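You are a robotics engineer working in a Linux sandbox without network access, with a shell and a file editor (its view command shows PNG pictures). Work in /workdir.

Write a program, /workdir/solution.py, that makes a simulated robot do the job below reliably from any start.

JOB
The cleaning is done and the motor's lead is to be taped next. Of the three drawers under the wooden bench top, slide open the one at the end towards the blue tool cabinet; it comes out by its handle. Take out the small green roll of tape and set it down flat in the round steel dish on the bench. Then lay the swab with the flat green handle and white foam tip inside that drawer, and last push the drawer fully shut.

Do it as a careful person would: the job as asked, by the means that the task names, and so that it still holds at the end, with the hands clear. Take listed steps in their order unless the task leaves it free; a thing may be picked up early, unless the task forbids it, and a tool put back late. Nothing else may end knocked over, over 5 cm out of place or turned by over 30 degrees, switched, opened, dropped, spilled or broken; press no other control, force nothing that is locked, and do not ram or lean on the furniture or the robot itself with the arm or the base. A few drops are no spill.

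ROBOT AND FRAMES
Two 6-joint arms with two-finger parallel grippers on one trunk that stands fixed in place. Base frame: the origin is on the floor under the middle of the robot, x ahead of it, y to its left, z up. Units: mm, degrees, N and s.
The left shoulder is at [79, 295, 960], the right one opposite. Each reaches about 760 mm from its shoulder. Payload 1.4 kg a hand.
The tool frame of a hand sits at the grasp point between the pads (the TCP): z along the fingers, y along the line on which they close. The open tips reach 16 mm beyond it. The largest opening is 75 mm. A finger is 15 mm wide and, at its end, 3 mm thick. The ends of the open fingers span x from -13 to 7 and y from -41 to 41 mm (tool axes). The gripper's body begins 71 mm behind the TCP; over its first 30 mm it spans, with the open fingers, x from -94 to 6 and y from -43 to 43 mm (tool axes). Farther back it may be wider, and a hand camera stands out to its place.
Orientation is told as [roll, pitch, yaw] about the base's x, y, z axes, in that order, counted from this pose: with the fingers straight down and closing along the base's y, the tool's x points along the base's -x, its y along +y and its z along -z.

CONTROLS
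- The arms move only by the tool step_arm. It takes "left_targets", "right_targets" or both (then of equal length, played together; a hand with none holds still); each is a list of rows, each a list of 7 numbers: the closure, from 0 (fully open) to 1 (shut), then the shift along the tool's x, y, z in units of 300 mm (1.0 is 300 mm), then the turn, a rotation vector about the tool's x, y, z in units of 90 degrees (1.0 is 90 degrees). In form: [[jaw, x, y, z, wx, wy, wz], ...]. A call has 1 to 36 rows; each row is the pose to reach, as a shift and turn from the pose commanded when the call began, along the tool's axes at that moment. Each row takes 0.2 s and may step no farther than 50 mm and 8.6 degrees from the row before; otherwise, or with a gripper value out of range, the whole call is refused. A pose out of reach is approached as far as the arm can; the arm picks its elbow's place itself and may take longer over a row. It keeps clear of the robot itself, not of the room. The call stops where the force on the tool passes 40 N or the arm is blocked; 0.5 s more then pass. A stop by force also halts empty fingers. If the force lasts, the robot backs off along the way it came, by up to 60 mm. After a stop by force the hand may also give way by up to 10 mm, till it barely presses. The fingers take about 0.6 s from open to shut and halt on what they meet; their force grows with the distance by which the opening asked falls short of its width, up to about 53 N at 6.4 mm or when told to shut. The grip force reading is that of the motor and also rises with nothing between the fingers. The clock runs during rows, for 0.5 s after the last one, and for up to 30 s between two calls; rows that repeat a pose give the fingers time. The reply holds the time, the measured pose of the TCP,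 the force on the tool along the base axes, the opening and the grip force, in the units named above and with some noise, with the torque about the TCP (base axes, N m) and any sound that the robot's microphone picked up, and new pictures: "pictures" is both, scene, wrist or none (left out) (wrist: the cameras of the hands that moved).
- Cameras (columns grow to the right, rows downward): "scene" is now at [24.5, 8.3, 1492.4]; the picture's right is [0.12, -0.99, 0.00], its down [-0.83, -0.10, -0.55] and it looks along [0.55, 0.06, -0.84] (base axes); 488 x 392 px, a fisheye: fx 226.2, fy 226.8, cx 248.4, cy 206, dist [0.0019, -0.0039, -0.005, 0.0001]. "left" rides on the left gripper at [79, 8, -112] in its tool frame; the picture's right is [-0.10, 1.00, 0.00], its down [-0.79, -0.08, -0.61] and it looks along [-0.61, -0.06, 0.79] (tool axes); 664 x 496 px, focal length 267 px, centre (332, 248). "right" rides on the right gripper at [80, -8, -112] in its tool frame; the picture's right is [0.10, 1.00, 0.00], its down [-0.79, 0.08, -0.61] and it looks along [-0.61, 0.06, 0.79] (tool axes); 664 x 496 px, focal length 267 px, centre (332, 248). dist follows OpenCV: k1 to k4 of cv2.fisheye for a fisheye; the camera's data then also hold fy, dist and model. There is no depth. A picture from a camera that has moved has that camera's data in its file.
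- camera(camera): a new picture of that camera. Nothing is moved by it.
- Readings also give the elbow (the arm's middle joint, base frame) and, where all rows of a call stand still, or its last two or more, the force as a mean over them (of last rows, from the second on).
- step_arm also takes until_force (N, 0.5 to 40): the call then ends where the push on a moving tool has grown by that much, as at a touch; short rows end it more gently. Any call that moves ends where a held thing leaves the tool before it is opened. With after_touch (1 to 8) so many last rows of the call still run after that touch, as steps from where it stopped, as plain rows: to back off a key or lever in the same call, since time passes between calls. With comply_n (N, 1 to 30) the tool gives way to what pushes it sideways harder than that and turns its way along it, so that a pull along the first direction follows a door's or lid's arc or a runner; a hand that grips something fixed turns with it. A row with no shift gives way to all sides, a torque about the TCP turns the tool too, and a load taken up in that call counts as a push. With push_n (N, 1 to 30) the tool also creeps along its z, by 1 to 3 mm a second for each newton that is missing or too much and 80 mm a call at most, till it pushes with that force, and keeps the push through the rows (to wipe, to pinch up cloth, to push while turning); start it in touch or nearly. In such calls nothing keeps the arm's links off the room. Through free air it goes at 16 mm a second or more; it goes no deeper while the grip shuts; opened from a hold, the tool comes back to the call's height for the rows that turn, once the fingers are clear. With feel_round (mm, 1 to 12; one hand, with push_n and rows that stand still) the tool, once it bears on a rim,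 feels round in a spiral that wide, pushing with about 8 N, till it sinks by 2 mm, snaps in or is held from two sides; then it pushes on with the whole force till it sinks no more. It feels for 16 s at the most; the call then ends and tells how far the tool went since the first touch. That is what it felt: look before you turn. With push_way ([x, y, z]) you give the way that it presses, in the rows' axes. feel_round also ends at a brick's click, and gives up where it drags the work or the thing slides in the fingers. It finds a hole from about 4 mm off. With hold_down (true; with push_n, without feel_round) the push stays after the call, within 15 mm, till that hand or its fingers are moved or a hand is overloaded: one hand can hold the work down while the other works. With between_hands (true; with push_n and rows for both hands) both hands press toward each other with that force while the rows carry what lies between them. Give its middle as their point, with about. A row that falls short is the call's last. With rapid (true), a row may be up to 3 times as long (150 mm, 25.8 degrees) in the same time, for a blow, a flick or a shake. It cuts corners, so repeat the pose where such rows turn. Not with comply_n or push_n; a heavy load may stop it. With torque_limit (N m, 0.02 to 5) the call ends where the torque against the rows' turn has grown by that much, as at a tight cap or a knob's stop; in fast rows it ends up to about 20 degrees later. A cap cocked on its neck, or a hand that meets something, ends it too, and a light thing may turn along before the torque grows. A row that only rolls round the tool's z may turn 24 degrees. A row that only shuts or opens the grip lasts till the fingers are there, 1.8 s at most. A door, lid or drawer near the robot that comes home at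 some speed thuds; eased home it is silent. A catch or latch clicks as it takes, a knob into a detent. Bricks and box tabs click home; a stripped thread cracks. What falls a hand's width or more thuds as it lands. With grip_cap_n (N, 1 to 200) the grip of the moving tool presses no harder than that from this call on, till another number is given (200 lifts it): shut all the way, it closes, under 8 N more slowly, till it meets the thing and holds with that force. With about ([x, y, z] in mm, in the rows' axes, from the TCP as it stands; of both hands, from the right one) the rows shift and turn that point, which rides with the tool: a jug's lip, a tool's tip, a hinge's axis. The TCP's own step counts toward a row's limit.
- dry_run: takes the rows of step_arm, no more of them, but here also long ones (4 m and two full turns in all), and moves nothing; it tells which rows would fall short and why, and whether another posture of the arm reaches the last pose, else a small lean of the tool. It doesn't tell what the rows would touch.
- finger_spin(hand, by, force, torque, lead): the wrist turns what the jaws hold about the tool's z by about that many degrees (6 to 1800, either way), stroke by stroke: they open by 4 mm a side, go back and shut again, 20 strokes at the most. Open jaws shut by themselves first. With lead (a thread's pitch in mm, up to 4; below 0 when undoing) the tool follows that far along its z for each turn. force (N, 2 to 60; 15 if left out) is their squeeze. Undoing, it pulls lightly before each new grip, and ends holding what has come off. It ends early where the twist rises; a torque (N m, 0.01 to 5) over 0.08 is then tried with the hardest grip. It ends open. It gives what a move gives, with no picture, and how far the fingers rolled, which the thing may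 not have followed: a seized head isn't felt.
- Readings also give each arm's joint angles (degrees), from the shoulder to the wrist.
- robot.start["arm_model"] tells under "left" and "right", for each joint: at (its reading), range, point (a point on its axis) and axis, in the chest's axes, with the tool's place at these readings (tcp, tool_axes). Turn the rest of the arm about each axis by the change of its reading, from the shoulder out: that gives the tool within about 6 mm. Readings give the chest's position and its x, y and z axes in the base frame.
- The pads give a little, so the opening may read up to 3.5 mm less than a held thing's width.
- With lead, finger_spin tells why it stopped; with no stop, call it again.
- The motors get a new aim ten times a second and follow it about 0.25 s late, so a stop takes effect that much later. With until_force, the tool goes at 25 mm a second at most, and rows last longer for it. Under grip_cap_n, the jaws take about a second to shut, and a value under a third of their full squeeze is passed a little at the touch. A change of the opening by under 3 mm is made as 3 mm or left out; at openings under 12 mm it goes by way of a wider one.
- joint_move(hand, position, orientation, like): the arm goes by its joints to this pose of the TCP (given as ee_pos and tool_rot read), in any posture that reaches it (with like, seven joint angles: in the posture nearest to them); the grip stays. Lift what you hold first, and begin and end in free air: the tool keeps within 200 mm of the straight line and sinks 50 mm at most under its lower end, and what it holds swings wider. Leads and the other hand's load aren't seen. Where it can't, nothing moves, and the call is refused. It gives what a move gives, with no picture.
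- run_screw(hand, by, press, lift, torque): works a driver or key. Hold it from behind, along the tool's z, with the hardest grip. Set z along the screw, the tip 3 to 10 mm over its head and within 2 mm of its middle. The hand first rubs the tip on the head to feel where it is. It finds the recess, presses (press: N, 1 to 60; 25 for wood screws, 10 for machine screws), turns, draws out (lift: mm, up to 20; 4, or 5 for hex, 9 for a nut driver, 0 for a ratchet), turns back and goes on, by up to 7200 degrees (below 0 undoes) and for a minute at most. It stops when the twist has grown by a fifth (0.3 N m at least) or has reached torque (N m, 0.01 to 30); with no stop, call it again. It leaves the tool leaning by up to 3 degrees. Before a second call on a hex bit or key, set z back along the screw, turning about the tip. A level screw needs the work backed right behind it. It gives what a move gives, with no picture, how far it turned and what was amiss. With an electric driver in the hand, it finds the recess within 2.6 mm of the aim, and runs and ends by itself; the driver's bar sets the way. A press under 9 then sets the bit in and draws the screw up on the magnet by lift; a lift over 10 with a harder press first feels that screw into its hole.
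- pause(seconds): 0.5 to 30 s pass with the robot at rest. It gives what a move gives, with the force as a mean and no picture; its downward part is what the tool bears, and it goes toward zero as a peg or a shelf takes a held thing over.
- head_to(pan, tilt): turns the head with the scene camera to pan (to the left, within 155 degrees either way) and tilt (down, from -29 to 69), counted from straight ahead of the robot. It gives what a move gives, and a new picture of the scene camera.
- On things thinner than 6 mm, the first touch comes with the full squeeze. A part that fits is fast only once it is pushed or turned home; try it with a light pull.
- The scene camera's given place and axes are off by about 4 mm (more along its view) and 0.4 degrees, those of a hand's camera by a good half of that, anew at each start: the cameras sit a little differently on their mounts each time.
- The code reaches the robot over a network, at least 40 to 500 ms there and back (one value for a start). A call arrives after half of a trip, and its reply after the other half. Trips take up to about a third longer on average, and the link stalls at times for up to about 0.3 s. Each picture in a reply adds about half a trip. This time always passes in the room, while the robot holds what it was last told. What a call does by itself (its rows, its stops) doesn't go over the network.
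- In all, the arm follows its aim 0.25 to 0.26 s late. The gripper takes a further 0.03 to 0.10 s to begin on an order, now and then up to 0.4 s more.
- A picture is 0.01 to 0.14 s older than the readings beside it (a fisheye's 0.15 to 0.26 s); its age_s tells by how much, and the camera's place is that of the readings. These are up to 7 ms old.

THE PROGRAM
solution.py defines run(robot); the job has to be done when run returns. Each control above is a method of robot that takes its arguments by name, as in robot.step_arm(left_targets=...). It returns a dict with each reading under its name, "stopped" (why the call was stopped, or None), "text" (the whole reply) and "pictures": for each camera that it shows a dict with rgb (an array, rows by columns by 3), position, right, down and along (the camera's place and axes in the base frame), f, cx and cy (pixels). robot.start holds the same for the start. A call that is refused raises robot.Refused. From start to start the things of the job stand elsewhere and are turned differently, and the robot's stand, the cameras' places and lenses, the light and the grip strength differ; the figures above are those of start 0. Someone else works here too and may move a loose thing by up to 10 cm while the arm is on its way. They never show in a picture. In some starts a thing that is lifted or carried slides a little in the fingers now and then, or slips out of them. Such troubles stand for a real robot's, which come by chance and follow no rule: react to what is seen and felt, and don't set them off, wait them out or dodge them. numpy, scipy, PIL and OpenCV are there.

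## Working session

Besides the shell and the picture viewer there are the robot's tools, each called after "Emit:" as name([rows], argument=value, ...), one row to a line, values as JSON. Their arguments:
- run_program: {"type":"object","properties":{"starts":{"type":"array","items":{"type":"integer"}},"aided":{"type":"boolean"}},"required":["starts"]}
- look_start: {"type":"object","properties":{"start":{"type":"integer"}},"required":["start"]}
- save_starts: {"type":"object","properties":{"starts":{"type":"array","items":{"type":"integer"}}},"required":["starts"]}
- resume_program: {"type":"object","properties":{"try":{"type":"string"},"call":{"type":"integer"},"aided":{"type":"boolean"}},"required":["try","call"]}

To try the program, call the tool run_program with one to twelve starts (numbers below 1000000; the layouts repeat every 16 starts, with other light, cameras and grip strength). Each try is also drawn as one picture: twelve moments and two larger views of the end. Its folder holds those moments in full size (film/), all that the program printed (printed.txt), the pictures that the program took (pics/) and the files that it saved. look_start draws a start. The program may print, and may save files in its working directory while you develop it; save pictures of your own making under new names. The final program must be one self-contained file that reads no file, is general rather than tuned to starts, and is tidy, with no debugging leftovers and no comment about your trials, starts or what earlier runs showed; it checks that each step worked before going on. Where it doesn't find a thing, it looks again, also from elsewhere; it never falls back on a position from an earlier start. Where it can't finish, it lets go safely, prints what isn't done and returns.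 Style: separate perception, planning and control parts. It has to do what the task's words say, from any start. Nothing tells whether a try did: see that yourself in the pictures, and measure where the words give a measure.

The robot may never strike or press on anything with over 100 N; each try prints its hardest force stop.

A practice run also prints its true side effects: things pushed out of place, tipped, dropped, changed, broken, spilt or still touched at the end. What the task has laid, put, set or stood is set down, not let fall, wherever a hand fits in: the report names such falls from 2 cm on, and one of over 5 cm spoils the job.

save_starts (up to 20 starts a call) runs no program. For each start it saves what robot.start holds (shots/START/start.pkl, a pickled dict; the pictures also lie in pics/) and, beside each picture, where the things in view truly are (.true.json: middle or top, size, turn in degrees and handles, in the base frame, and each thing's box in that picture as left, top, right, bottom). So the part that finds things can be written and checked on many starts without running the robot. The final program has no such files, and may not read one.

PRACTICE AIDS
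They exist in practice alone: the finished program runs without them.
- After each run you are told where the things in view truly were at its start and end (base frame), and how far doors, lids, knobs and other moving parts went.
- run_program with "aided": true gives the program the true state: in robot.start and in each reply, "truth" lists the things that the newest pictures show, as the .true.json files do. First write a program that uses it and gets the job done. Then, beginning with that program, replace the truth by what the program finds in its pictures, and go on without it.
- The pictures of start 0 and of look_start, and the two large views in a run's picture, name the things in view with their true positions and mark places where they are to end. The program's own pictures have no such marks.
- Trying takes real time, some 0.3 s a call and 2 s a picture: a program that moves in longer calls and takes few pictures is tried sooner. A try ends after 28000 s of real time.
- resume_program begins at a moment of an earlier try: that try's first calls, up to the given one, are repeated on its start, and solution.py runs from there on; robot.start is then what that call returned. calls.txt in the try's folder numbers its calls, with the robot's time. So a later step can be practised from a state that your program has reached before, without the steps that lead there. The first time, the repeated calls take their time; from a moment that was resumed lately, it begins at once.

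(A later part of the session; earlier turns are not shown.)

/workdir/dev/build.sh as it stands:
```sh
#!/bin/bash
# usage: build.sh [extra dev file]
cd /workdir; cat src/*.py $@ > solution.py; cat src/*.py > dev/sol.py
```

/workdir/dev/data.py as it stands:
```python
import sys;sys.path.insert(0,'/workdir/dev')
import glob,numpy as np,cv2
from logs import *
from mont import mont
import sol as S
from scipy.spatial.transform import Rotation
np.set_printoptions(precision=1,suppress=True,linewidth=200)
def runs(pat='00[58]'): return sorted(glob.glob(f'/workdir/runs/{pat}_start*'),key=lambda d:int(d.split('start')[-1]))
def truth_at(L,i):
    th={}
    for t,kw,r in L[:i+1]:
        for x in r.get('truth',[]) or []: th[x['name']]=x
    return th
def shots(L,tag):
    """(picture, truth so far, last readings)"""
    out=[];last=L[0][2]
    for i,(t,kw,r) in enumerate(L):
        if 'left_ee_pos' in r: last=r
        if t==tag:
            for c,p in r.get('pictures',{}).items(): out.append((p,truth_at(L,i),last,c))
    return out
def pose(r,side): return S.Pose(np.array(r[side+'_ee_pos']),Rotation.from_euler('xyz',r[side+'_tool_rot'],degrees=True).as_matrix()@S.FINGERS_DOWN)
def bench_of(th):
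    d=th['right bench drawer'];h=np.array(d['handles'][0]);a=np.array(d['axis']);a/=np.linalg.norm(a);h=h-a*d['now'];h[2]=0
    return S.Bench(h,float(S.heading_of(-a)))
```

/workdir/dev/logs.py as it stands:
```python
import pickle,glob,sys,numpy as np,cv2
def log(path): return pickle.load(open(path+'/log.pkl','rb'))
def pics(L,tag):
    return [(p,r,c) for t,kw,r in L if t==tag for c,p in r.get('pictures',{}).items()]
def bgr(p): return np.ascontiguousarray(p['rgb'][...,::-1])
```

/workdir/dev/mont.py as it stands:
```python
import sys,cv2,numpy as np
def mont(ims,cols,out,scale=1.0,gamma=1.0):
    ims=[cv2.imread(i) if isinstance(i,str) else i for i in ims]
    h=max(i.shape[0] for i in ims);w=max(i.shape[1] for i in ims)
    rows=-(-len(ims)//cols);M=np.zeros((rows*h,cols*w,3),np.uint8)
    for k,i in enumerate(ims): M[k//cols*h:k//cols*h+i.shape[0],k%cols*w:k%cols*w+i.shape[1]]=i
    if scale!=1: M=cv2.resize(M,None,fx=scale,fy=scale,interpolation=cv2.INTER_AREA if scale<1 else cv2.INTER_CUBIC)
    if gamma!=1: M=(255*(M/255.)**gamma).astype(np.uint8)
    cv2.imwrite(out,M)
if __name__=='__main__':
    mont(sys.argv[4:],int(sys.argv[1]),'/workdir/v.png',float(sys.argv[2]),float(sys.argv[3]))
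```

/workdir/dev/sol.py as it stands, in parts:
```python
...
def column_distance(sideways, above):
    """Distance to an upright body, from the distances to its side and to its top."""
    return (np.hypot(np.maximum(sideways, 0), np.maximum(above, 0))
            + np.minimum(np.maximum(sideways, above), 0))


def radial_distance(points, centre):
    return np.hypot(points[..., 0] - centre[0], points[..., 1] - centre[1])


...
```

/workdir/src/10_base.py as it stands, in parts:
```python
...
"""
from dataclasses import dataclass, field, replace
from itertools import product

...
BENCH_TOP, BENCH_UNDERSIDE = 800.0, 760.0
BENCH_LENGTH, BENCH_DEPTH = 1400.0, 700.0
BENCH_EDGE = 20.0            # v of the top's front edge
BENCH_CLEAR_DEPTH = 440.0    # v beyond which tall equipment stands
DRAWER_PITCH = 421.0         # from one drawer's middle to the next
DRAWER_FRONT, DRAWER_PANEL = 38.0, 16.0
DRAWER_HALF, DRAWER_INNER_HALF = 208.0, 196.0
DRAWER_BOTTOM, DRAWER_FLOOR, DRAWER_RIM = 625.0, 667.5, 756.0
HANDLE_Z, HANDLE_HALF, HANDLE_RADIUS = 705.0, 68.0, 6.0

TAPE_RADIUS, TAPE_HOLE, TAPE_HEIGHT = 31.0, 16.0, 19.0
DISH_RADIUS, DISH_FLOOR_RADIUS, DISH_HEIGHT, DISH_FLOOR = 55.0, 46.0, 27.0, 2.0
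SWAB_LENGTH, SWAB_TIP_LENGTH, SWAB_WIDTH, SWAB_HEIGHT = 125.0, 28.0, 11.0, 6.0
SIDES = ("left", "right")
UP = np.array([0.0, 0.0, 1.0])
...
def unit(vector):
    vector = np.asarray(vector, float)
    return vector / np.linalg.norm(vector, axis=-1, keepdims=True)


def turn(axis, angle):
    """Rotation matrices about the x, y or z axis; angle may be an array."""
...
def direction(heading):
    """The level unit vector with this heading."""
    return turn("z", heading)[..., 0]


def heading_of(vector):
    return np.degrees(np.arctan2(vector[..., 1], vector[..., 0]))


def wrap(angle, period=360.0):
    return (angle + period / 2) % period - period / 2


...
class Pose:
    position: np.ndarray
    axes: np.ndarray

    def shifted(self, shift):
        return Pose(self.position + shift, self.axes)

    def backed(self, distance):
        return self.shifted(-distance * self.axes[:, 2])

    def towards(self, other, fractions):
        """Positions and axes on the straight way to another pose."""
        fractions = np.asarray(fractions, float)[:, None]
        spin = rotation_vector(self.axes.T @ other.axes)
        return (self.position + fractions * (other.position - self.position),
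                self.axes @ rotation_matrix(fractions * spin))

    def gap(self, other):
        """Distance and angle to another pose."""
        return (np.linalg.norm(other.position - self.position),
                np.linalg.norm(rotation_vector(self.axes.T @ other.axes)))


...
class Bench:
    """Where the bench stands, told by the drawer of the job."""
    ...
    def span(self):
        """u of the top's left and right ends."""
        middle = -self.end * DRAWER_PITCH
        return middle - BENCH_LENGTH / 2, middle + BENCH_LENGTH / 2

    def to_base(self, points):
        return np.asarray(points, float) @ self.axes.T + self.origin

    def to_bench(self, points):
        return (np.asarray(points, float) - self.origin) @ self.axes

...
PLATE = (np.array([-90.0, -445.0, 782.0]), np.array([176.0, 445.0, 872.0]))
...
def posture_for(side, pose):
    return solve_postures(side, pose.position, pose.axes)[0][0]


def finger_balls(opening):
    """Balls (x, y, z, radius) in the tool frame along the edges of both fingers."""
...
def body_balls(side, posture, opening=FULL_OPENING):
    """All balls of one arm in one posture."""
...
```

View /workdir/v.png

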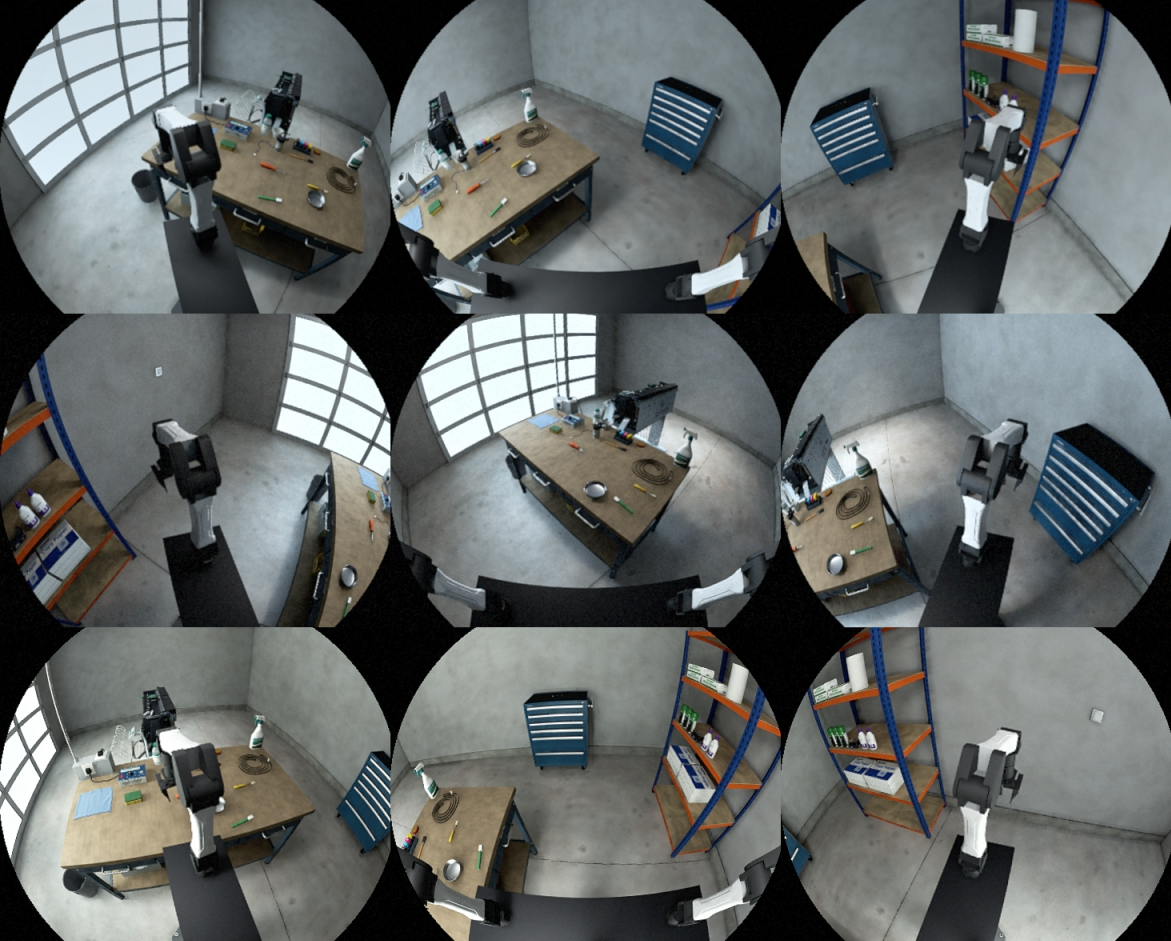

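```bash
cd /workdir && cat > src/20_perception.py <<'E'


# ======================================================================================
# Perception: pictures
# ======================================================================================
# Colours are kept as logarithms, so that shade and exposure change only the first of them.

LIGHT, WARMTH, GREEN = range(3)


def ramp(values, low, high):
    return np.clip((values - low) / (high - low), 0, 1)


def soft(values, scale):
    return values / (np.abs(values) + scale)


def log_colours(rgb):
    red, green, blue = np.moveaxis(np.log(cv2.GaussianBlur(np.float32(rgb), (0, 0), 0.7) + 8), -1, 0)
    return np.dstack([(red + green + blue) / 3, red - blue, green - (red + blue) / 2])


def colour_cast(pictures):
    """The tint of the grey walls and floor, which fill most of the pictures."""
    lit = [log_colours(picture["rgb"])[(picture["rgb"].min(-1) > 40) & (picture["rgb"].max(-1) < 235)]
           for picture in pictures]
    return np.median(np.concatenate(lit), 0) * [0, 1, 1]


class View:
    """A picture with its camera. Colours are NaN where the room is not seen."""

    def __init__(self, picture, cast=0.0):
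        self.position = np.array(picture["position"], float)
        axes = np.array([picture["right"], picture["down"], picture["along"]], float).T
        self.axes = Rotation.from_matrix(axes).as_matrix()
        self.focal = np.array([picture["f"], picture.get("fy", picture["f"])])
        self.centre = np.array([picture["cx"], picture["cy"]])
        self.distortion = picture["dist"] if picture.get("model") == "fisheye" else None
        self.colours = np.float32(log_colours(picture["rgb"]) - cast)
        if self.distortion is not None:
            rows, columns = np.indices(self.colours.shape[:2])
            self.colours[np.hypot(columns - self.centre[0], rows - self.centre[1])
                         > 0.48 * self.colours.shape[1]] = np.nan

    def stretch(self, angle):
        return 1 + sum(k * angle**(2 * i + 2) for i, k in enumerate(self.distortion))

    def project(self, points):
        local = (points - self.position) @ self.axes
        if self.distortion is None:
            return local[..., :2] / np.maximum(local[..., 2:], 1.0) * self.focal + self.centre
        aside = np.maximum(np.linalg.norm(local[..., :2], axis=-1, keepdims=True), 1e-9)
        angle = np.arctan2(aside, local[..., 2:])
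        return local[..., :2] / aside * angle * self.stretch(angle) * self.focal + self.centre

    def ray(self, pixel):
        offset = (np.asarray(pixel, float) - self.centre) / self.focal
        if self.distortion is None:
            return self.axes @ unit([*offset, 1.0])
        bent = max(np.linalg.norm(offset), 1e-9)
        angle = bent / self.stretch(bent)
        return self.axes @ [*(offset / bent * np.sin(angle)), np.cos(angle)]

    def sample(self, pixels):
        flat = np.float32(pixels).reshape(-1, 2)
        padded = np.vstack([flat, np.zeros((-len(flat) % 1024, 2), np.float32)]).reshape(-1, 1024, 2)
        colours = cv2.remap(self.colours, padded, None, cv2.INTER_LINEAR, borderValue=(np.nan,) * 3)
        return colours.reshape(-1, 3)[:len(flat)].reshape(pixels.shape[:-1] + (3,))

    def hide(self, bodies, margin=3):
        """Blanks what lies behind convex bodies, each given by points in space."""
        mask = np.zeros(self.colours.shape[:2], np.uint8)
        for points in bodies:
            pixels = np.clip(self.project(points), -5000, 5000)
            cv2.fillConvexPoly(mask, cv2.convexHull(np.int32(np.round(pixels))), 1)
        self.colours[ndimage.binary_dilation(mask, iterations=margin)] = np.nan
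        return self


def box_corners(low, high):
    return np.array(list(product(*zip(low, high))), float)


def circle(radius, height=0.0, count=48):
    return radius * direction(np.arange(count) * 360.0 / count) + height * UP


def scene_view(picture, cast, postures):
    """A view of the head's camera, without the robot's own parts."""
    view = View(picture, cast)
    bodies = [box_corners((x, y, 850.0), (x + 80.0, y + 85.0, PLATE[1][2]))
              for x in (-80.0, 0.0, 80.0) for y in np.arange(-425.0, 425.0, 85.0)]
    for side in SIDES:
        for centre, radius in zip(*body_balls(side, postures[side])):
            bodies.append(centre + circle(1.2 * radius + 6.0, count=10) @ view.axes.T)
    return view.hide(bodies, margin=2)


def hand_view(picture, pose, opening, load=None):
    """A view of a hand's camera, without the gripper and what it holds."""
    fingers = finger_balls(opening)
    parts = [fingers[sign * fingers[:, 1] > 0, :3] for sign in (-1, 1)]
    parts += [box_corners((-94, -75, -150), (6, 75, -58))] + ([] if load is None else [load])
    return View(picture).hide([pose.position + part @ pose.axes.T for part in parts], margin=7)


class TopView:
    """A level rectangle of the bench frame as seen from above, pieced together from views."""

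    def __init__(self, views, bench, us, vs, height, step=3.0):
        self.bench, self.corner, self.step = bench, np.array([us[0], vs[0]]), step
        self.u, self.v = np.meshgrid(np.arange(*us, step), np.arange(*vs, step))
        self.points = bench.to_base(np.dstack([self.u, self.v, np.full(self.u.shape, height)]))
        self.colours = np.full(self.points.shape, np.nan, np.float32)
        best = np.full(self.u.shape, -np.inf)
        for view in views:
            colours = view.sample(view.project(self.points))
            facing = unit(self.points - view.position) @ view.axes[:, 2]
            better = np.isfinite(colours[..., 0]) & (facing > best)
            self.colours[better], best[better] = colours[better], facing[better]
        self.light, self.warmth, self.green = np.moveaxis(self.colours, -1, 0)
        self.seen = np.isfinite(self.light)

    def mean_under(self, evidence, shape, extent, least_seen=0.55):
        """Mean of the evidence under a shape laid at each place; NaN where it is mostly unseen."""
        offsets = np.arange(-int(extent / self.step), int(extent / self.step) + 1) * self.step
        kernel = np.float32(shape(*np.meshgrid(offsets, offsets)))
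        total, share = (cv2.filter2D(np.float32(image), -1, kernel / kernel.sum(),
                                     borderType=cv2.BORDER_CONSTANT)
                        for image in (np.nan_to_num(evidence), self.seen))
        return np.where(share > least_seen, total / np.maximum(share, 0.01), np.nan)

    def peak(self, score):
        """The best score and its place, as the middle of the plateau around it."""
        score = np.nan_to_num(score, nan=-1.0)
        index = np.unravel_index(score.argmax(), score.shape)
        near = radial_distance(self.points, self.points[index]) < 20.0
        weights = np.maximum(score - score[index] + 0.06, 0) * near
        return score[index], np.average(self.points.reshape(-1, 3), 0, weights.ravel())


def annulus(inner, outer):
    return lambda u, v: (np.hypot(u, v) >= inner) & (np.hypot(u, v) <= outer)


# ======================================================================================
# Perception: the bench and the cabinet, from the head's camera
# ======================================================================================

def woodenness(top):
    return (ramp(top.warmth, 0.08, 0.2) * ramp(top.warmth, 0.8, 0.6)
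            * ramp(top.light, *(np.nanmedian(top.light) - [0.9, 0.5])))


def find_bench(views):
    """The bench as if the job's drawer were the right one, or None."""
    step, rim = 12.0, 60.0
    top = TopView(views, Bench(np.zeros(3), 90.0), (-1800, 1812), (-1800, 1812), BENCH_TOP, step)
    evidence = np.float32(np.nan_to_num(woodenness(top) - 0.4))
    middle = (len(evidence) // 2,) * 2
    best = (-np.inf, None)
    for heading in range(0, 360, 2):
        upright = cv2.warpAffine(evidence, cv2.getRotationMatrix2D(middle, heading - 90, 1.0),
                                 evidence.shape)
        inner, outer = (cv2.boxFilter(upright, -1, (int((BENCH_LENGTH + grow) / step) | 1,
                                                    int((BENCH_DEPTH + grow) / step) | 1),
                                      normalize=False) for grow in (0, 2 * rim))
        score = np.where(top.v > BENCH_DEPTH / 2, inner - 1.5 * (outer - inner), -np.inf)
        index = np.unravel_index(score.argmax(), score.shape)
        if score[index] > best[0]:
            origin = [top.u[index] + DRAWER_PITCH, top.v[index] - BENCH_DEPTH / 2 - BENCH_EDGE, 0.0]
            best = score[index], Bench(turn("z", heading - 90) @ origin, float(heading))
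    if best[0] * step**2 < 0.2 * BENCH_LENGTH * BENCH_DEPTH:
        return None
    return best[1]


def find_cabinet(views, bench):
    """Roughly where the largest blue piece of furniture stands, or None."""
    left, right = bench.span
    best = (1500, None)
    for view in views:
        warmth, green = view.colours[..., WARMTH], view.colours[..., GREEN]
        blue = ndimage.binary_opening((warmth < -0.5) & (green > 0.04))
        solid = ndimage.binary_opening(ndimage.binary_closing(blue, iterations=4), iterations=7)
        labels, count = ndimage.label(solid)
        for label in range(1, count + 1):
            pixels = np.argwhere(labels == label)[:, ::-1]
            ray = view.ray(pixels.mean(0))
            place = view.position + ray * (view.position[2] - 500.0) / max(-ray[2], 0.25)
            u, v, _ = bench.to_bench(place)
            if len(pixels) > best[0] and not (left < u < right and -100 < v < BENCH_DEPTH):
                best = len(pixels), place
    return best[1]


def bench_towards(bench, place):
    """The bench told by the drawer at the end towards a place."""
    if bench.to_bench(place)[0] > np.mean(bench.span):
        return bench
    return Bench(bench.to_base([-2 * DRAWER_PITCH, 0, 0]), bench.heading, -1)


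def sharpen_bench(views, bench):
    """Sets the bench frame by the top's front edge and by its end next to the drawer."""
    left, right = bench.span
    top = TopView(views, bench, (left + 60, right - 30), (BENCH_EDGE - 60, BENCH_EDGE + 60),
                  BENCH_TOP, 2.0)
    rise = np.nan_to_num(ndimage.gaussian_filter(np.exp(top.light), (1.5, 5), order=(1, 0)))
    rise = np.maximum(rise, 0) / (rise.max(0) + 0.2)
    slopes, offsets = np.meshgrid(np.arange(-0.07, 0.07, 0.002), np.arange(-40.0, 40.0, 1.0))
    us = top.u[0, ::5]
    rows = (60.0 + offsets[..., None] + slopes[..., None] * us) / top.step
    columns = np.broadcast_to(np.arange(len(us)) * 5.0, rows.shape)
    best = ndimage.map_coordinates(rise, [rows, columns], order=1).sum(-1).argmax()
    bench = replace(bench, origin=bench.to_base([0, offsets.flat[best], 0]),
                    heading=bench.heading + np.degrees(np.arctan(slopes.flat[best])))
    end = bench.span[bench.end > 0]
    top = TopView(views, bench, (end - 70, end + 70), (BENCH_EDGE + 20, 380), BENCH_TOP, 2.0)
    profile = np.ma.median(np.ma.masked_invalid(top.warmth), 0).filled(np.nan)
    fall = np.nan_to_num(-bench.end * ndimage.gaussian_filter1d(profile, 2.0, order=1))
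    shift = top.u[0, fall.argmax()] - end if fall.max() > 0.005 else 0.0
    return replace(bench, origin=bench.to_base([shift, 0, 0]))


# ======================================================================================
# Perception: the things and the clutter, from the head's camera
# ======================================================================================
# A thing's pose has its origin in the middle of where it is gripped. The swab's x points
# to its foam tip. The dish's origin is under its middle.

def bench_top_view(views, bench, height):
    return TopView(views, bench, bench.span, (BENCH_EDGE, BENCH_CLEAR_DEPTH + 120), BENCH_TOP + height)


def drawer_top_view(views, bench, opened, height):
    """The drawer's floor, as far as it is pulled out from under the bench top."""
    front = DRAWER_FRONT + DRAWER_PANEL - opened
    return TopView(views, bench, (-DRAWER_INNER_HALF, DRAWER_INNER_HALF),
                   (front, max(BENCH_EDGE + 40, front + 30)), DRAWER_FLOOR + height)


def find_dish(views, bench):
    top = bench_top_view(views, bench, DISH_HEIGHT)
    grey = ramp(top.warmth, 0.27, 0.1) * ramp(top.warmth, -0.6, -0.35)
    dull = ramp(top.green, 0.25, 0.12)
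    score = (top.mean_under(grey * dull, annulus(33, DISH_RADIUS - 3), 80)
             - top.mean_under(1 - ramp(top.warmth, 0.1, 0.27), annulus(62, 78), 80, 0.35))
    merit, place = top.peak(score)
    return Pose(place - DISH_HEIGHT * UP, np.eye(3)) if merit > 0.45 else None


def find_tape(top):
    green = ramp(top.green, 0.08, 0.25)
    halves = [lambda u, v, a=a, b=b: annulus(19, TAPE_RADIUS)(u, v) & (a * u + b * v > 0)
              for a, b in ((1, 0), (-1, 0), (0, 1), (0, -1))]
    sides = [top.mean_under(green, half, 50) for half in halves]
    score = (0.5 * np.min(sides, 0) + 0.5 * np.mean(sides, 0)
             - top.mean_under(green, annulus(40, 48), 50, 0.2)
             - 0.6 * top.mean_under(green, annulus(0, 9), 50))
    merit, place = top.peak(score)
    return merit, Pose(place - TAPE_HEIGHT / 2 * UP, np.eye(3))


def find_swab(top):
    green = ramp(top.green, 0.08, 0.4)
    shine = top.light - np.nan_to_num(top.mean_under(top.light, annulus(22, 36), 36, 0.2), nan=9.0)
    white = ramp(shine, 0.0, 0.3) * ramp(top.warmth, 0.3, 0.15) * (1 - green)
    half = (SWAB_LENGTH - SWAB_TIP_LENGTH) / 2
    best = (-np.inf, None)
    for angle in range(0, 360, 5):
        def strip(start, end, inner, outer, axis=direction(angle)):
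            def shape(u, v):
                along, aside = u * axis[0] + v * axis[1], np.abs(v * axis[0] - u * axis[1])
                return (along >= start) & (along <= end) & (aside >= inner) & (aside <= outer)
            return shape
        score = (top.mean_under(green, strip(-half, half, 0, 4.5), 80)
                 - top.mean_under(green, strip(-half, half, 15, 22), 80, 0.3)
                 + 0.4 * np.nan_to_num(top.mean_under(white, strip(half + 3, half + 25, 0, 7), 80)))
        if np.nan_to_num(score, nan=-1.0).max() > best[0]:
            merit, place = top.peak(score)
            best = merit, Pose(place, top.bench.axes @ turn("z", angle))
    return best


@dataclass(frozen=True)
class Clutter:
    """Things on a level surface: the distance to them at each place, and their height."""
    top_view: TopView
    covered: np.ndarray
    height: float

    @cached_property
    def distances(self):
        if not self.covered.any():
            return np.full(self.covered.shape, 1000.0)
        return self.top_view.step * (ndimage.distance_transform_edt(~self.covered)
                                     - ndimage.distance_transform_edt(self.covered))

    def sideways(self, points):
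        top = self.top_view
        cells = (top.bench.to_bench(points)[..., 1::-1] - top.corner[::-1]) / top.step
        within = np.clip(np.round(cells), 0, np.array(self.covered.shape) - 1).astype(int)
        beyond = top.step * np.linalg.norm(cells - within, axis=-1)
        distance = self.distances[within[..., 0], within[..., 1]]
        return np.where(beyond > top.step, np.hypot(np.maximum(distance, 0), beyond), distance)

    def distance(self, points):
        return column_distance(self.sideways(points), points[..., 2] - self.height)

    def without(self, points, reach):
        """Leaves out the patch around these points of a thing."""
        cleared = np.min([radial_distance(self.top_view.points, point) for point in points], 0) < reach
        return replace(self, covered=ndimage.binary_opening(self.covered & ~cleared))


def tidy(mask):
    return ndimage.binary_fill_holes(ndimage.binary_closing(
        np.pad(ndimage.binary_opening(mask), 3), iterations=2))[3:-3, 3:-3]


def bench_clutter(views, bench):
    """Whatever on the bench top does not look like the wood around it."""
    top = bench_top_view(views, bench, 5.0)
    wood = np.nan_to_num(woodenness(top)) > 0.5
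    weight = ndimage.gaussian_filter(np.float32(wood), 15.0)[..., None] + 1e-6
    usual = ndimage.gaussian_filter(np.where(wood[..., None], top.colours, 0), (15.0, 15.0, 0)) / weight
    odd = (np.abs(top.colours - usual) / [0.5, 0.2, 0.13]).max(-1) > 1
    left, right = bench.span
    inside = (top.v > BENCH_EDGE + 14) & (top.u > left + 14) & (top.u < right - 14)
    return Clutter(top, tidy(odd & inside), BENCH_TOP + BENCH_CLUTTER_HEIGHT)


def drawer_clutter(views, bench, opened):
    """Whatever in the drawer is much darker than its floor or of another colour."""
    top = drawer_top_view(views, bench, opened, 8.0)
    front = top.v[0, 0]
    inside = (np.abs(top.u) < DRAWER_INNER_HALF - 35) & (top.v > front + 25)
    middle = inside & top.seen & (top.v < front + 170)
    if not middle.any():
        return Clutter(top, middle, DRAWER_FLOOR)
    change = top.colours - np.median(top.colours[middle], 0)
    odd = ((change[..., LIGHT] < -0.55) | (np.abs(change[..., WARMTH]) > 0.27)
           | (np.abs(change[..., GREEN]) > 0.13))
    return Clutter(top, tidy(odd & inside), DRAWER_FLOOR + DRAWER_CLUTTER_HEIGHT)
E
python3 - <<'E'
s=open('/workdir/src/10_base.py').read()
s=s.replace("from dataclasses import dataclass, field, replace\n","from dataclasses import dataclass, replace\nfrom functools import cached_property\n")
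s=s.replace("HANDLE_Z, HANDLE_HALF","BENCH_CLUTTER_HEIGHT, DRAWER_CLUTTER_HEIGHT = 32.0, 55.0\nHANDLE_Z, HANDLE_HALF")
open('/workdir/src/10_base.py','w').write(s)
E
dev/build.sh; cat > dev/p1.py <<'E'
from data import *
import time
ims=[];ims2=[]
for d in runs():
    L=log(d);sv=shots(L,'survey');th=sv[0][1];tb=bench_of(sv[-1][1]);th=sv[-1][1]
    cast=S.colour_cast([x[0] for x in sv]);post=lambda r:{s:S.posture_for(s,pose(r,s)) for s in S.SIDES}
    t0=time.time();V=[S.scene_view(x[0],cast,post(x[2])) for x in sv]
    b0=S.find_bench(V);cab=S.find_cabinet(V,b0);b=S.sharpen_bench(V,S.bench_towards(b0,cab));t1=time.time()
    hs=shots(L,'handle_scene')[0];V2=[S.scene_view(hs[0],cast,post(hs[2]))]
    b2=S.sharpen_bench(V2,b)
    dish=S.find_dish(V2,b);m,sw=S.find_swab(S.bench_top_view(V2,b,4));t2=time.time()
    e=lambda P,n:(P.position-th[n]['centre'])[:2]@tb.axes[:2,:2] if P else None
    out=f"{d[-2:]} coarse {tb.to_bench(b0.origin)[:2]} {S.wrap(b0.heading-tb.heading):.0f} fine {tb.to_bench(b.origin)[:2]} {S.wrap(b.heading-tb.heading):.1f} again {tb.to_bench(b2.origin)[:2]} {S.wrap(b2.heading-tb.heading):.1f} cab {tb.to_bench(cab)[:2].round()} dish {e(dish,'steel parts dish')} swab {m:.2f} {e(sw.shifted(sw.axes[:,0]*14),'foam swab')} {S.wrap(S.heading_of(sw.axes[:,0])-th['foam swab']['yaw']):.0f} notape {S.find_tape(S.bench_top_view(V2,b,19))[0]:.2f}"
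    C=S.bench_clutter(V2,b)
    def pic(C):
        im=np.nan_to_num(np.exp(C.top_view.light));im=cv2.cvtColor(np.uint8(np.clip(im/np.percentile(im,95)*220,0,255)),cv2.COLOR_GRAY2BGR);im[C.covered,2]=255;return im[::-1]
    ims.append(pic(C))
    sh=shots(L,'drawer_scene')
    if sh:
        p,th,r,_=sh[0];o=th['right bench drawer']['now'];V3=[S.scene_view(p,cast,post(r))]
        m,T=S.find_tape(S.drawer_top_view(V3,b,o,19));out+=f" tape {m:.2f} {e(T,'insulating tape')} noswab {S.find_swab(S.drawer_top_view(V3,b,o,4))[0]:.2f}"
        ims2.append(pic(S.drawer_clutter(V3,b,o)))
    print(out,f'{t1-t0:.1f} {t2-t1:.1f}')
mont(ims,4,'/workdir/v.png',0.8);mont(ims2,7,'/workdir/v2.png',1.5)
E
cd dev && python3 p1.py
```

```text
16 coarse [25.2  2.8] 1 fine [-0.8  0.7] 0.3 again [-6.8 -2.3] -0.5 cab [1602.  -44.] dish [ 7.4 -4.3] swab 1.20 [2.3 4.9] 0 notape 0.06 tape 0.34 [-3.1 -1.1] noswab 0.75 1.1 4.0
17 coarse [16.4  1.8] 1 fine [-811.8    6. ] -0.3 again [-815.8    4. ] -0.3 cab [nan nan] dish [ 5.8 -5.8] swab 1.29 [-8.6  4.3] -1 notape 0.14 tape 0.00 [-1022.1   -57.5] noswab 0.40 1.4 4.3
18 coarse [ 33.5 -16.3] 1 fine [  7.5 -12.5] 0.4 again [  7.5 -12.5] 0.3 cab [1409. -109.] dish [  9.3 -18.2] swab 1.30 [ 0.5 -8.3] -6 notape 0.08 tape 0.93 [  4.1 -10.6] noswab 0.73 1.1 4.1
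19 coarse [12.6  7.1] 1 fine [-3.2  0. ] 0.4 again [-3.2  0. ] -0.0 cab [1580.  -49.] dish [-1.4  2.8] swab 1.32 [-4.9  5. ] -4 notape 0.07 tape 0.69 [-4.7  2.1] noswab 0.74 1.0 3.6
20 coarse [13.2  2.6] 1 fine [1.2 3.5] 0.3 again [3.2 3.5] 0.3 cab [1580.  -25.] dish [1.7 3.5] swab 1.33 [ 3.4 10. ] 1 notape 0.07 tape 0.59 [5.8 3. ] noswab 0.75 1.1 4.1
21 coarse [10.8 11.7] 1 fine [11.   2.7] -0.0 again [11.   4.7] -0.1 cab [1247. -112.] dish [7.2 3.4] swab 1.30 [-0.3 10.7] 4 notape 0.06 1.3 4.0
22 coarse [ 4. 12.] 0 fine [ 2. 10.] 0.2 again [12. 10.] 0.2 cab [1600.  -23.] dish [ 8.8 10.8] swab 1.35 [ 9.1 14.9] 4 notape 0.08 tape 0.62 [12.3  8.9] noswab 0.84 1.3 3.6
23 coarse [15.   0.1] -1 fine [5.1 3.1] -0.1 again [7.1 0.1] -0.3 cab [1597.  -44.] dish [10.8 -0.7] swab 1.19 [ 7.8 14.3] -2 notape 0.07 tape 0.22 [11.8  0.3] noswab 0.65 1.0 4.0
24 coarse [18.3 -5.8] 1 fine [ -5.6 -12.9] 0.1 again [-1.6 -9.9] -0.1 cab [1257.  -74.] dish [ -0.9 -12.9] swab 1.29 [-6.7 -7.8] 3 notape 0.08 tape 0.93 [ -3.9 -12.1] noswab 0.74 1.2 4.1
25 coarse [18.7  9.9] 1 fine [ 0.6 13.5] 1.0 again [ 0.7 10.5] 0.2 cab [1504.  -35.] dish [ 3.4 10.8] swab 1.28 [ 2.5 14.8] -2 notape 0.08 tape 0.21 [ 5.9 13.6] noswab 0.79 1.1 4.0
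26 coarse [13.2  2.6] 1 fine [-0.9  6.3] 1.0 again [-4.9  5.3] -0.0 cab [1578.  -24.] dish [-0.1  7.1] swab 1.22 [-4.7 12.2] 2 notape 0.04 tape 0.64 [1.2 5.9] noswab 0.78 1.1 4.2
27 coarse [-2.7 -4.9] 1 fine [-2.7 -3.9] 0.2 again [-0.7 -2.9] 0.1 cab [1245.  -84.] dish [-5.8 -7. ] swab 1.18 [-17.2   1.3] 3 notape 0.05 tape 0.94 [-7.7 -5.1] noswab 0.72 1.2 3.7
28 coarse [12.4 -3.3] 1 fine [22.4 -5.3] -0.0 again [24.4 -2.3] -0.1 cab [1274.  -79.] dish [ 4.6 -4.5] swab 1.27 [-7.   1.3] -2 notape 0.08 tape 0.92 [-0.3 -4.5] noswab 0.70 1.2 3.7
29 coarse [10.8 11.7] 1 fine [2.9 3.7] 0.1 again [0.9 3.7] -0.1 cab [1267.  -63.] dish [-5.8  4.1] swab 1.32 [-10.3   7.9] 1 notape 0.10 1.2 4.0
30 coarse [21.1  7.5] 1 fine [9.2 4.5] -0.0 again [13.2  6.5] -0.1 cab [1245. -134.] dish [8.4 1.4] swab 1.32 [1.7 9.7] -1 notape 0.08 tape 0.83 [2.9 8.2] noswab 0.68 1.2 4.5
31 coarse [19.8 10.6] 1 fine [ 5.9 -0.3] -0.4 again [ 5.9 -0.3] -0.5 cab [1230. -124.] dish [ 7.8 -0.2] swab 1.19 [-2.4  3.3] -0 notape 0.08 1.4 4.9
```

```bash
cd /workdir && python3 - <<'E'
import sys;sys.path.insert(0,'/workdir/dev')
from data import *
a=cv2.imread('v.png');b=cv2.imread('v2.png')
L=log([x for x in runs() if x.endswith('start17')][0]);c=bgr(shots(L,'survey')[0][0])
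M=np.zeros((a.shape[0]+max(b.shape[0],392),max(a.shape[1],b.shape[1]+488),3),np.uint8)
M[:a.shape[0],:a.shape[1]]=a;M[a.shape[0]:a.shape[0]+b.shape[0],:b.shape[1]]=b;M[a.shape[0]:a.shape[0]+392,b.shape[1]:b.shape[1]+488]=c
cv2.imwrite('v.png',cv2.resize(M,None,fx=.8,fy=.8,interpolation=cv2.INTER_AREA))
E
```

```text
(no output)
```

View /workdir/v.png

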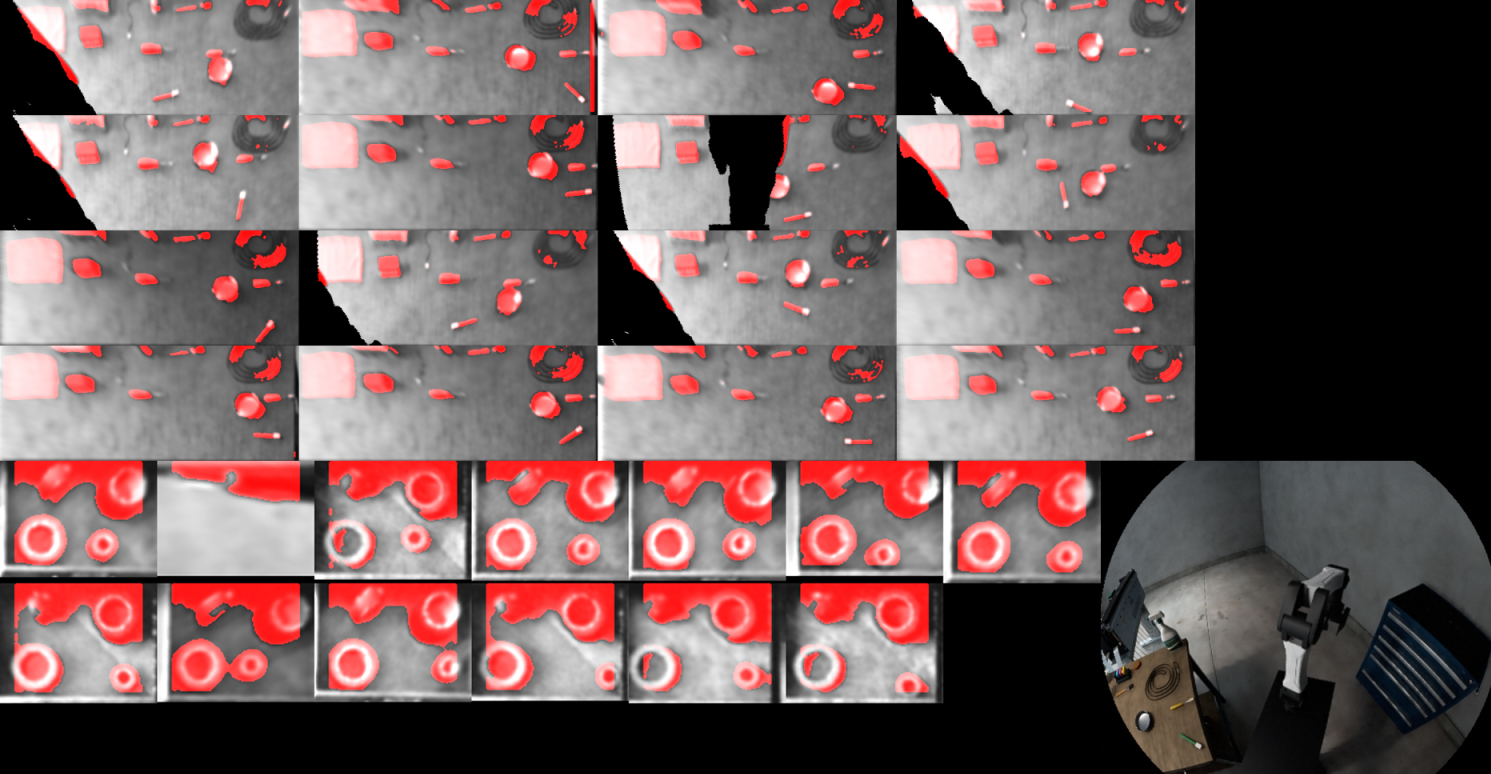

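```bash
cd /workdir/dev && python3 - <<'E'
from data import *
np.set_printoptions(precision=2)
for d in runs():
    L=log(d);sv=shots(L,'survey');th=sv[-1][1];tb=bench_of(th)
    cast=S.colour_cast([x[0] for x in sv]);post=lambda r:{s:S.posture_for(s,pose(r,s)) for s in S.SIDES}
    V=[S.scene_view(x[0],cast,post(x[2])) for x in sv]
    P=tb.to_base(np.stack(np.meshgrid([1330],np.arange(-250,150,10),np.arange(250,750,10)),-1).reshape(-1,3))
    c=np.concatenate([v.sample(v.project(P)) for v in V]);c=c[np.isfinite(c[:,0])];c=c[c[:,1]<np.percentile(c[:,1],50)]
    al=np.concatenate([v.colours[np.isfinite(v.colours[...,0])] for v in V]);bl=al[(al[:,1]<-.6)&(al[:,2]<0)]
    out=f"{d[-2:]} cab {np.median(c,0)} {np.percentile(c[:,2],10):.2f} deepblue {len(bl)} {np.median(bl,0)} grey5% {np.percentile(al[al[:,0]>4.1,1],2):.2f}"
    sh=shots(L,'drawer_scene')
    if sh:
        p,th,r,_=sh[0];o=th['right bench drawer']['now'];v=S.scene_view(p,cast,post(r))
        R=v.sample(v.project(tb.to_base(S.circle(49,692)+[-102,138-o,0])));F=v.sample(v.project(tb.to_base(np.stack(np.meshgrid(np.arange(-30,170,10),np.arange(90,200,10)-o,[668]),-1).reshape(-1,3))))
        out+=f" floor {np.nanmedian(F,0)} roll-floor {np.nanmedian(R,0)-np.nanmedian(F,0)}"
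    print(out)
E
```

```text
16 cab [ 3.67 -1.21  0.23] 0.16 deepblue 4810 [ 3.59 -1.19 -0.09] grey5% -0.09 floor [ 3.94 -0.36  0.04] roll-floor [ 0.27 -0.59 -0.17]
17 cab [ 3.03 -1.    0.07] -0.03 deepblue 3049 [ 2.91 -0.94 -0.16] grey5% -0.10 floor [ 4.12 -0.1  -0.  ] roll-floor [ 0.05 -0.39 -0.12]
18 cab [ 3.72 -1.22  0.19] 0.09 deepblue 2612 [ 3.26 -1.27 -0.16] grey5% -0.16 floor [ 4.13 -0.17  0.01] roll-floor [ 0.18 -0.23 -0.12]
19 cab [ 3.56 -1.24  0.21] 0.15 deepblue 4196 [ 3.37 -1.24 -0.12] grey5% -0.14 floor [ 3.97 -0.31  0.03] roll-floor [ 0.22 -0.64 -0.17]
20 cab [ 3.69 -1.2   0.23] 0.17 deepblue 5102 [ 3.65 -1.23 -0.09] grey5% -0.09 floor [ 3.97 -0.35  0.04] roll-floor [ 0.29 -0.66 -0.16]
21 cab [ 3.61 -1.17  0.23] 0.14 deepblue 2057 [ 3.32 -1.28 -0.12] grey5% -0.14
22 cab [ 3.66 -1.14  0.22] 0.16 deepblue 7362 [ 3.59 -1.23 -0.09] grey5% -0.11 floor [ 3.89 -0.43  0.03] roll-floor [-0.04 -0.79 -0.16]
23 cab [ 3.9  -1.15  0.2 ] 0.13 deepblue 3963 [ 3.69 -1.15 -0.09] grey5% -0.17 floor [ 4.   -0.37  0.04] roll-floor [ 0.17 -0.54 -0.16]
24 cab [ 3.77 -1.08  0.2 ] 0.11 deepblue 2615 [ 3.25 -1.32 -0.14] grey5% -0.15 floor [ 3.86 -0.27  0.01] roll-floor [-0.03 -0.22 -0.12]
25 cab [ 3.78 -1.04  0.21] 0.14 deepblue 3349 [ 3.3  -1.18 -0.14] grey5% -0.14 floor [ 3.68 -0.47  0.03] roll-floor [ 0.15 -0.73 -0.17]
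26 cab [ 3.98 -1.13  0.2 ] 0.15 deepblue 5101 [ 3.66 -1.23 -0.08] grey5% -0.22 floor [ 3.97 -0.39  0.03] roll-floor [ 0.17 -0.62 -0.16]
27 cab [ 4.02 -1.08  0.2 ] 0.11 deepblue 2597 [ 3.32 -1.29 -0.15] grey5% -0.15 floor [ 4.09 -0.26  0.01] roll-floor [-0.13 -0.32 -0.12]
28 cab [ 3.55 -1.17  0.19] 0.08 deepblue 2516 [ 3.35 -1.18 -0.14] grey5% -0.11 floor [ 4.36 -0.21 -0.01] roll-floor [ 0.08 -0.3  -0.11]
29 cab [ 3.76 -1.17  0.21] 0.14 deepblue 2295 [ 3.56 -1.22 -0.1 ] grey5% -0.13
30 cab [ 3.42 -1.17  0.19] 0.08 deepblue 2755 [ 3.12 -1.23 -0.21] grey5% -0.11 floor [ 4.24 -0.17 -0.  ] roll-floor [ 0.16 -0.32 -0.12]
31 cab [ 3.93 -1.08  0.19] 0.12 deepblue 2363 [ 3.67 -1.22 -0.1 ] grey5% -0.19
```

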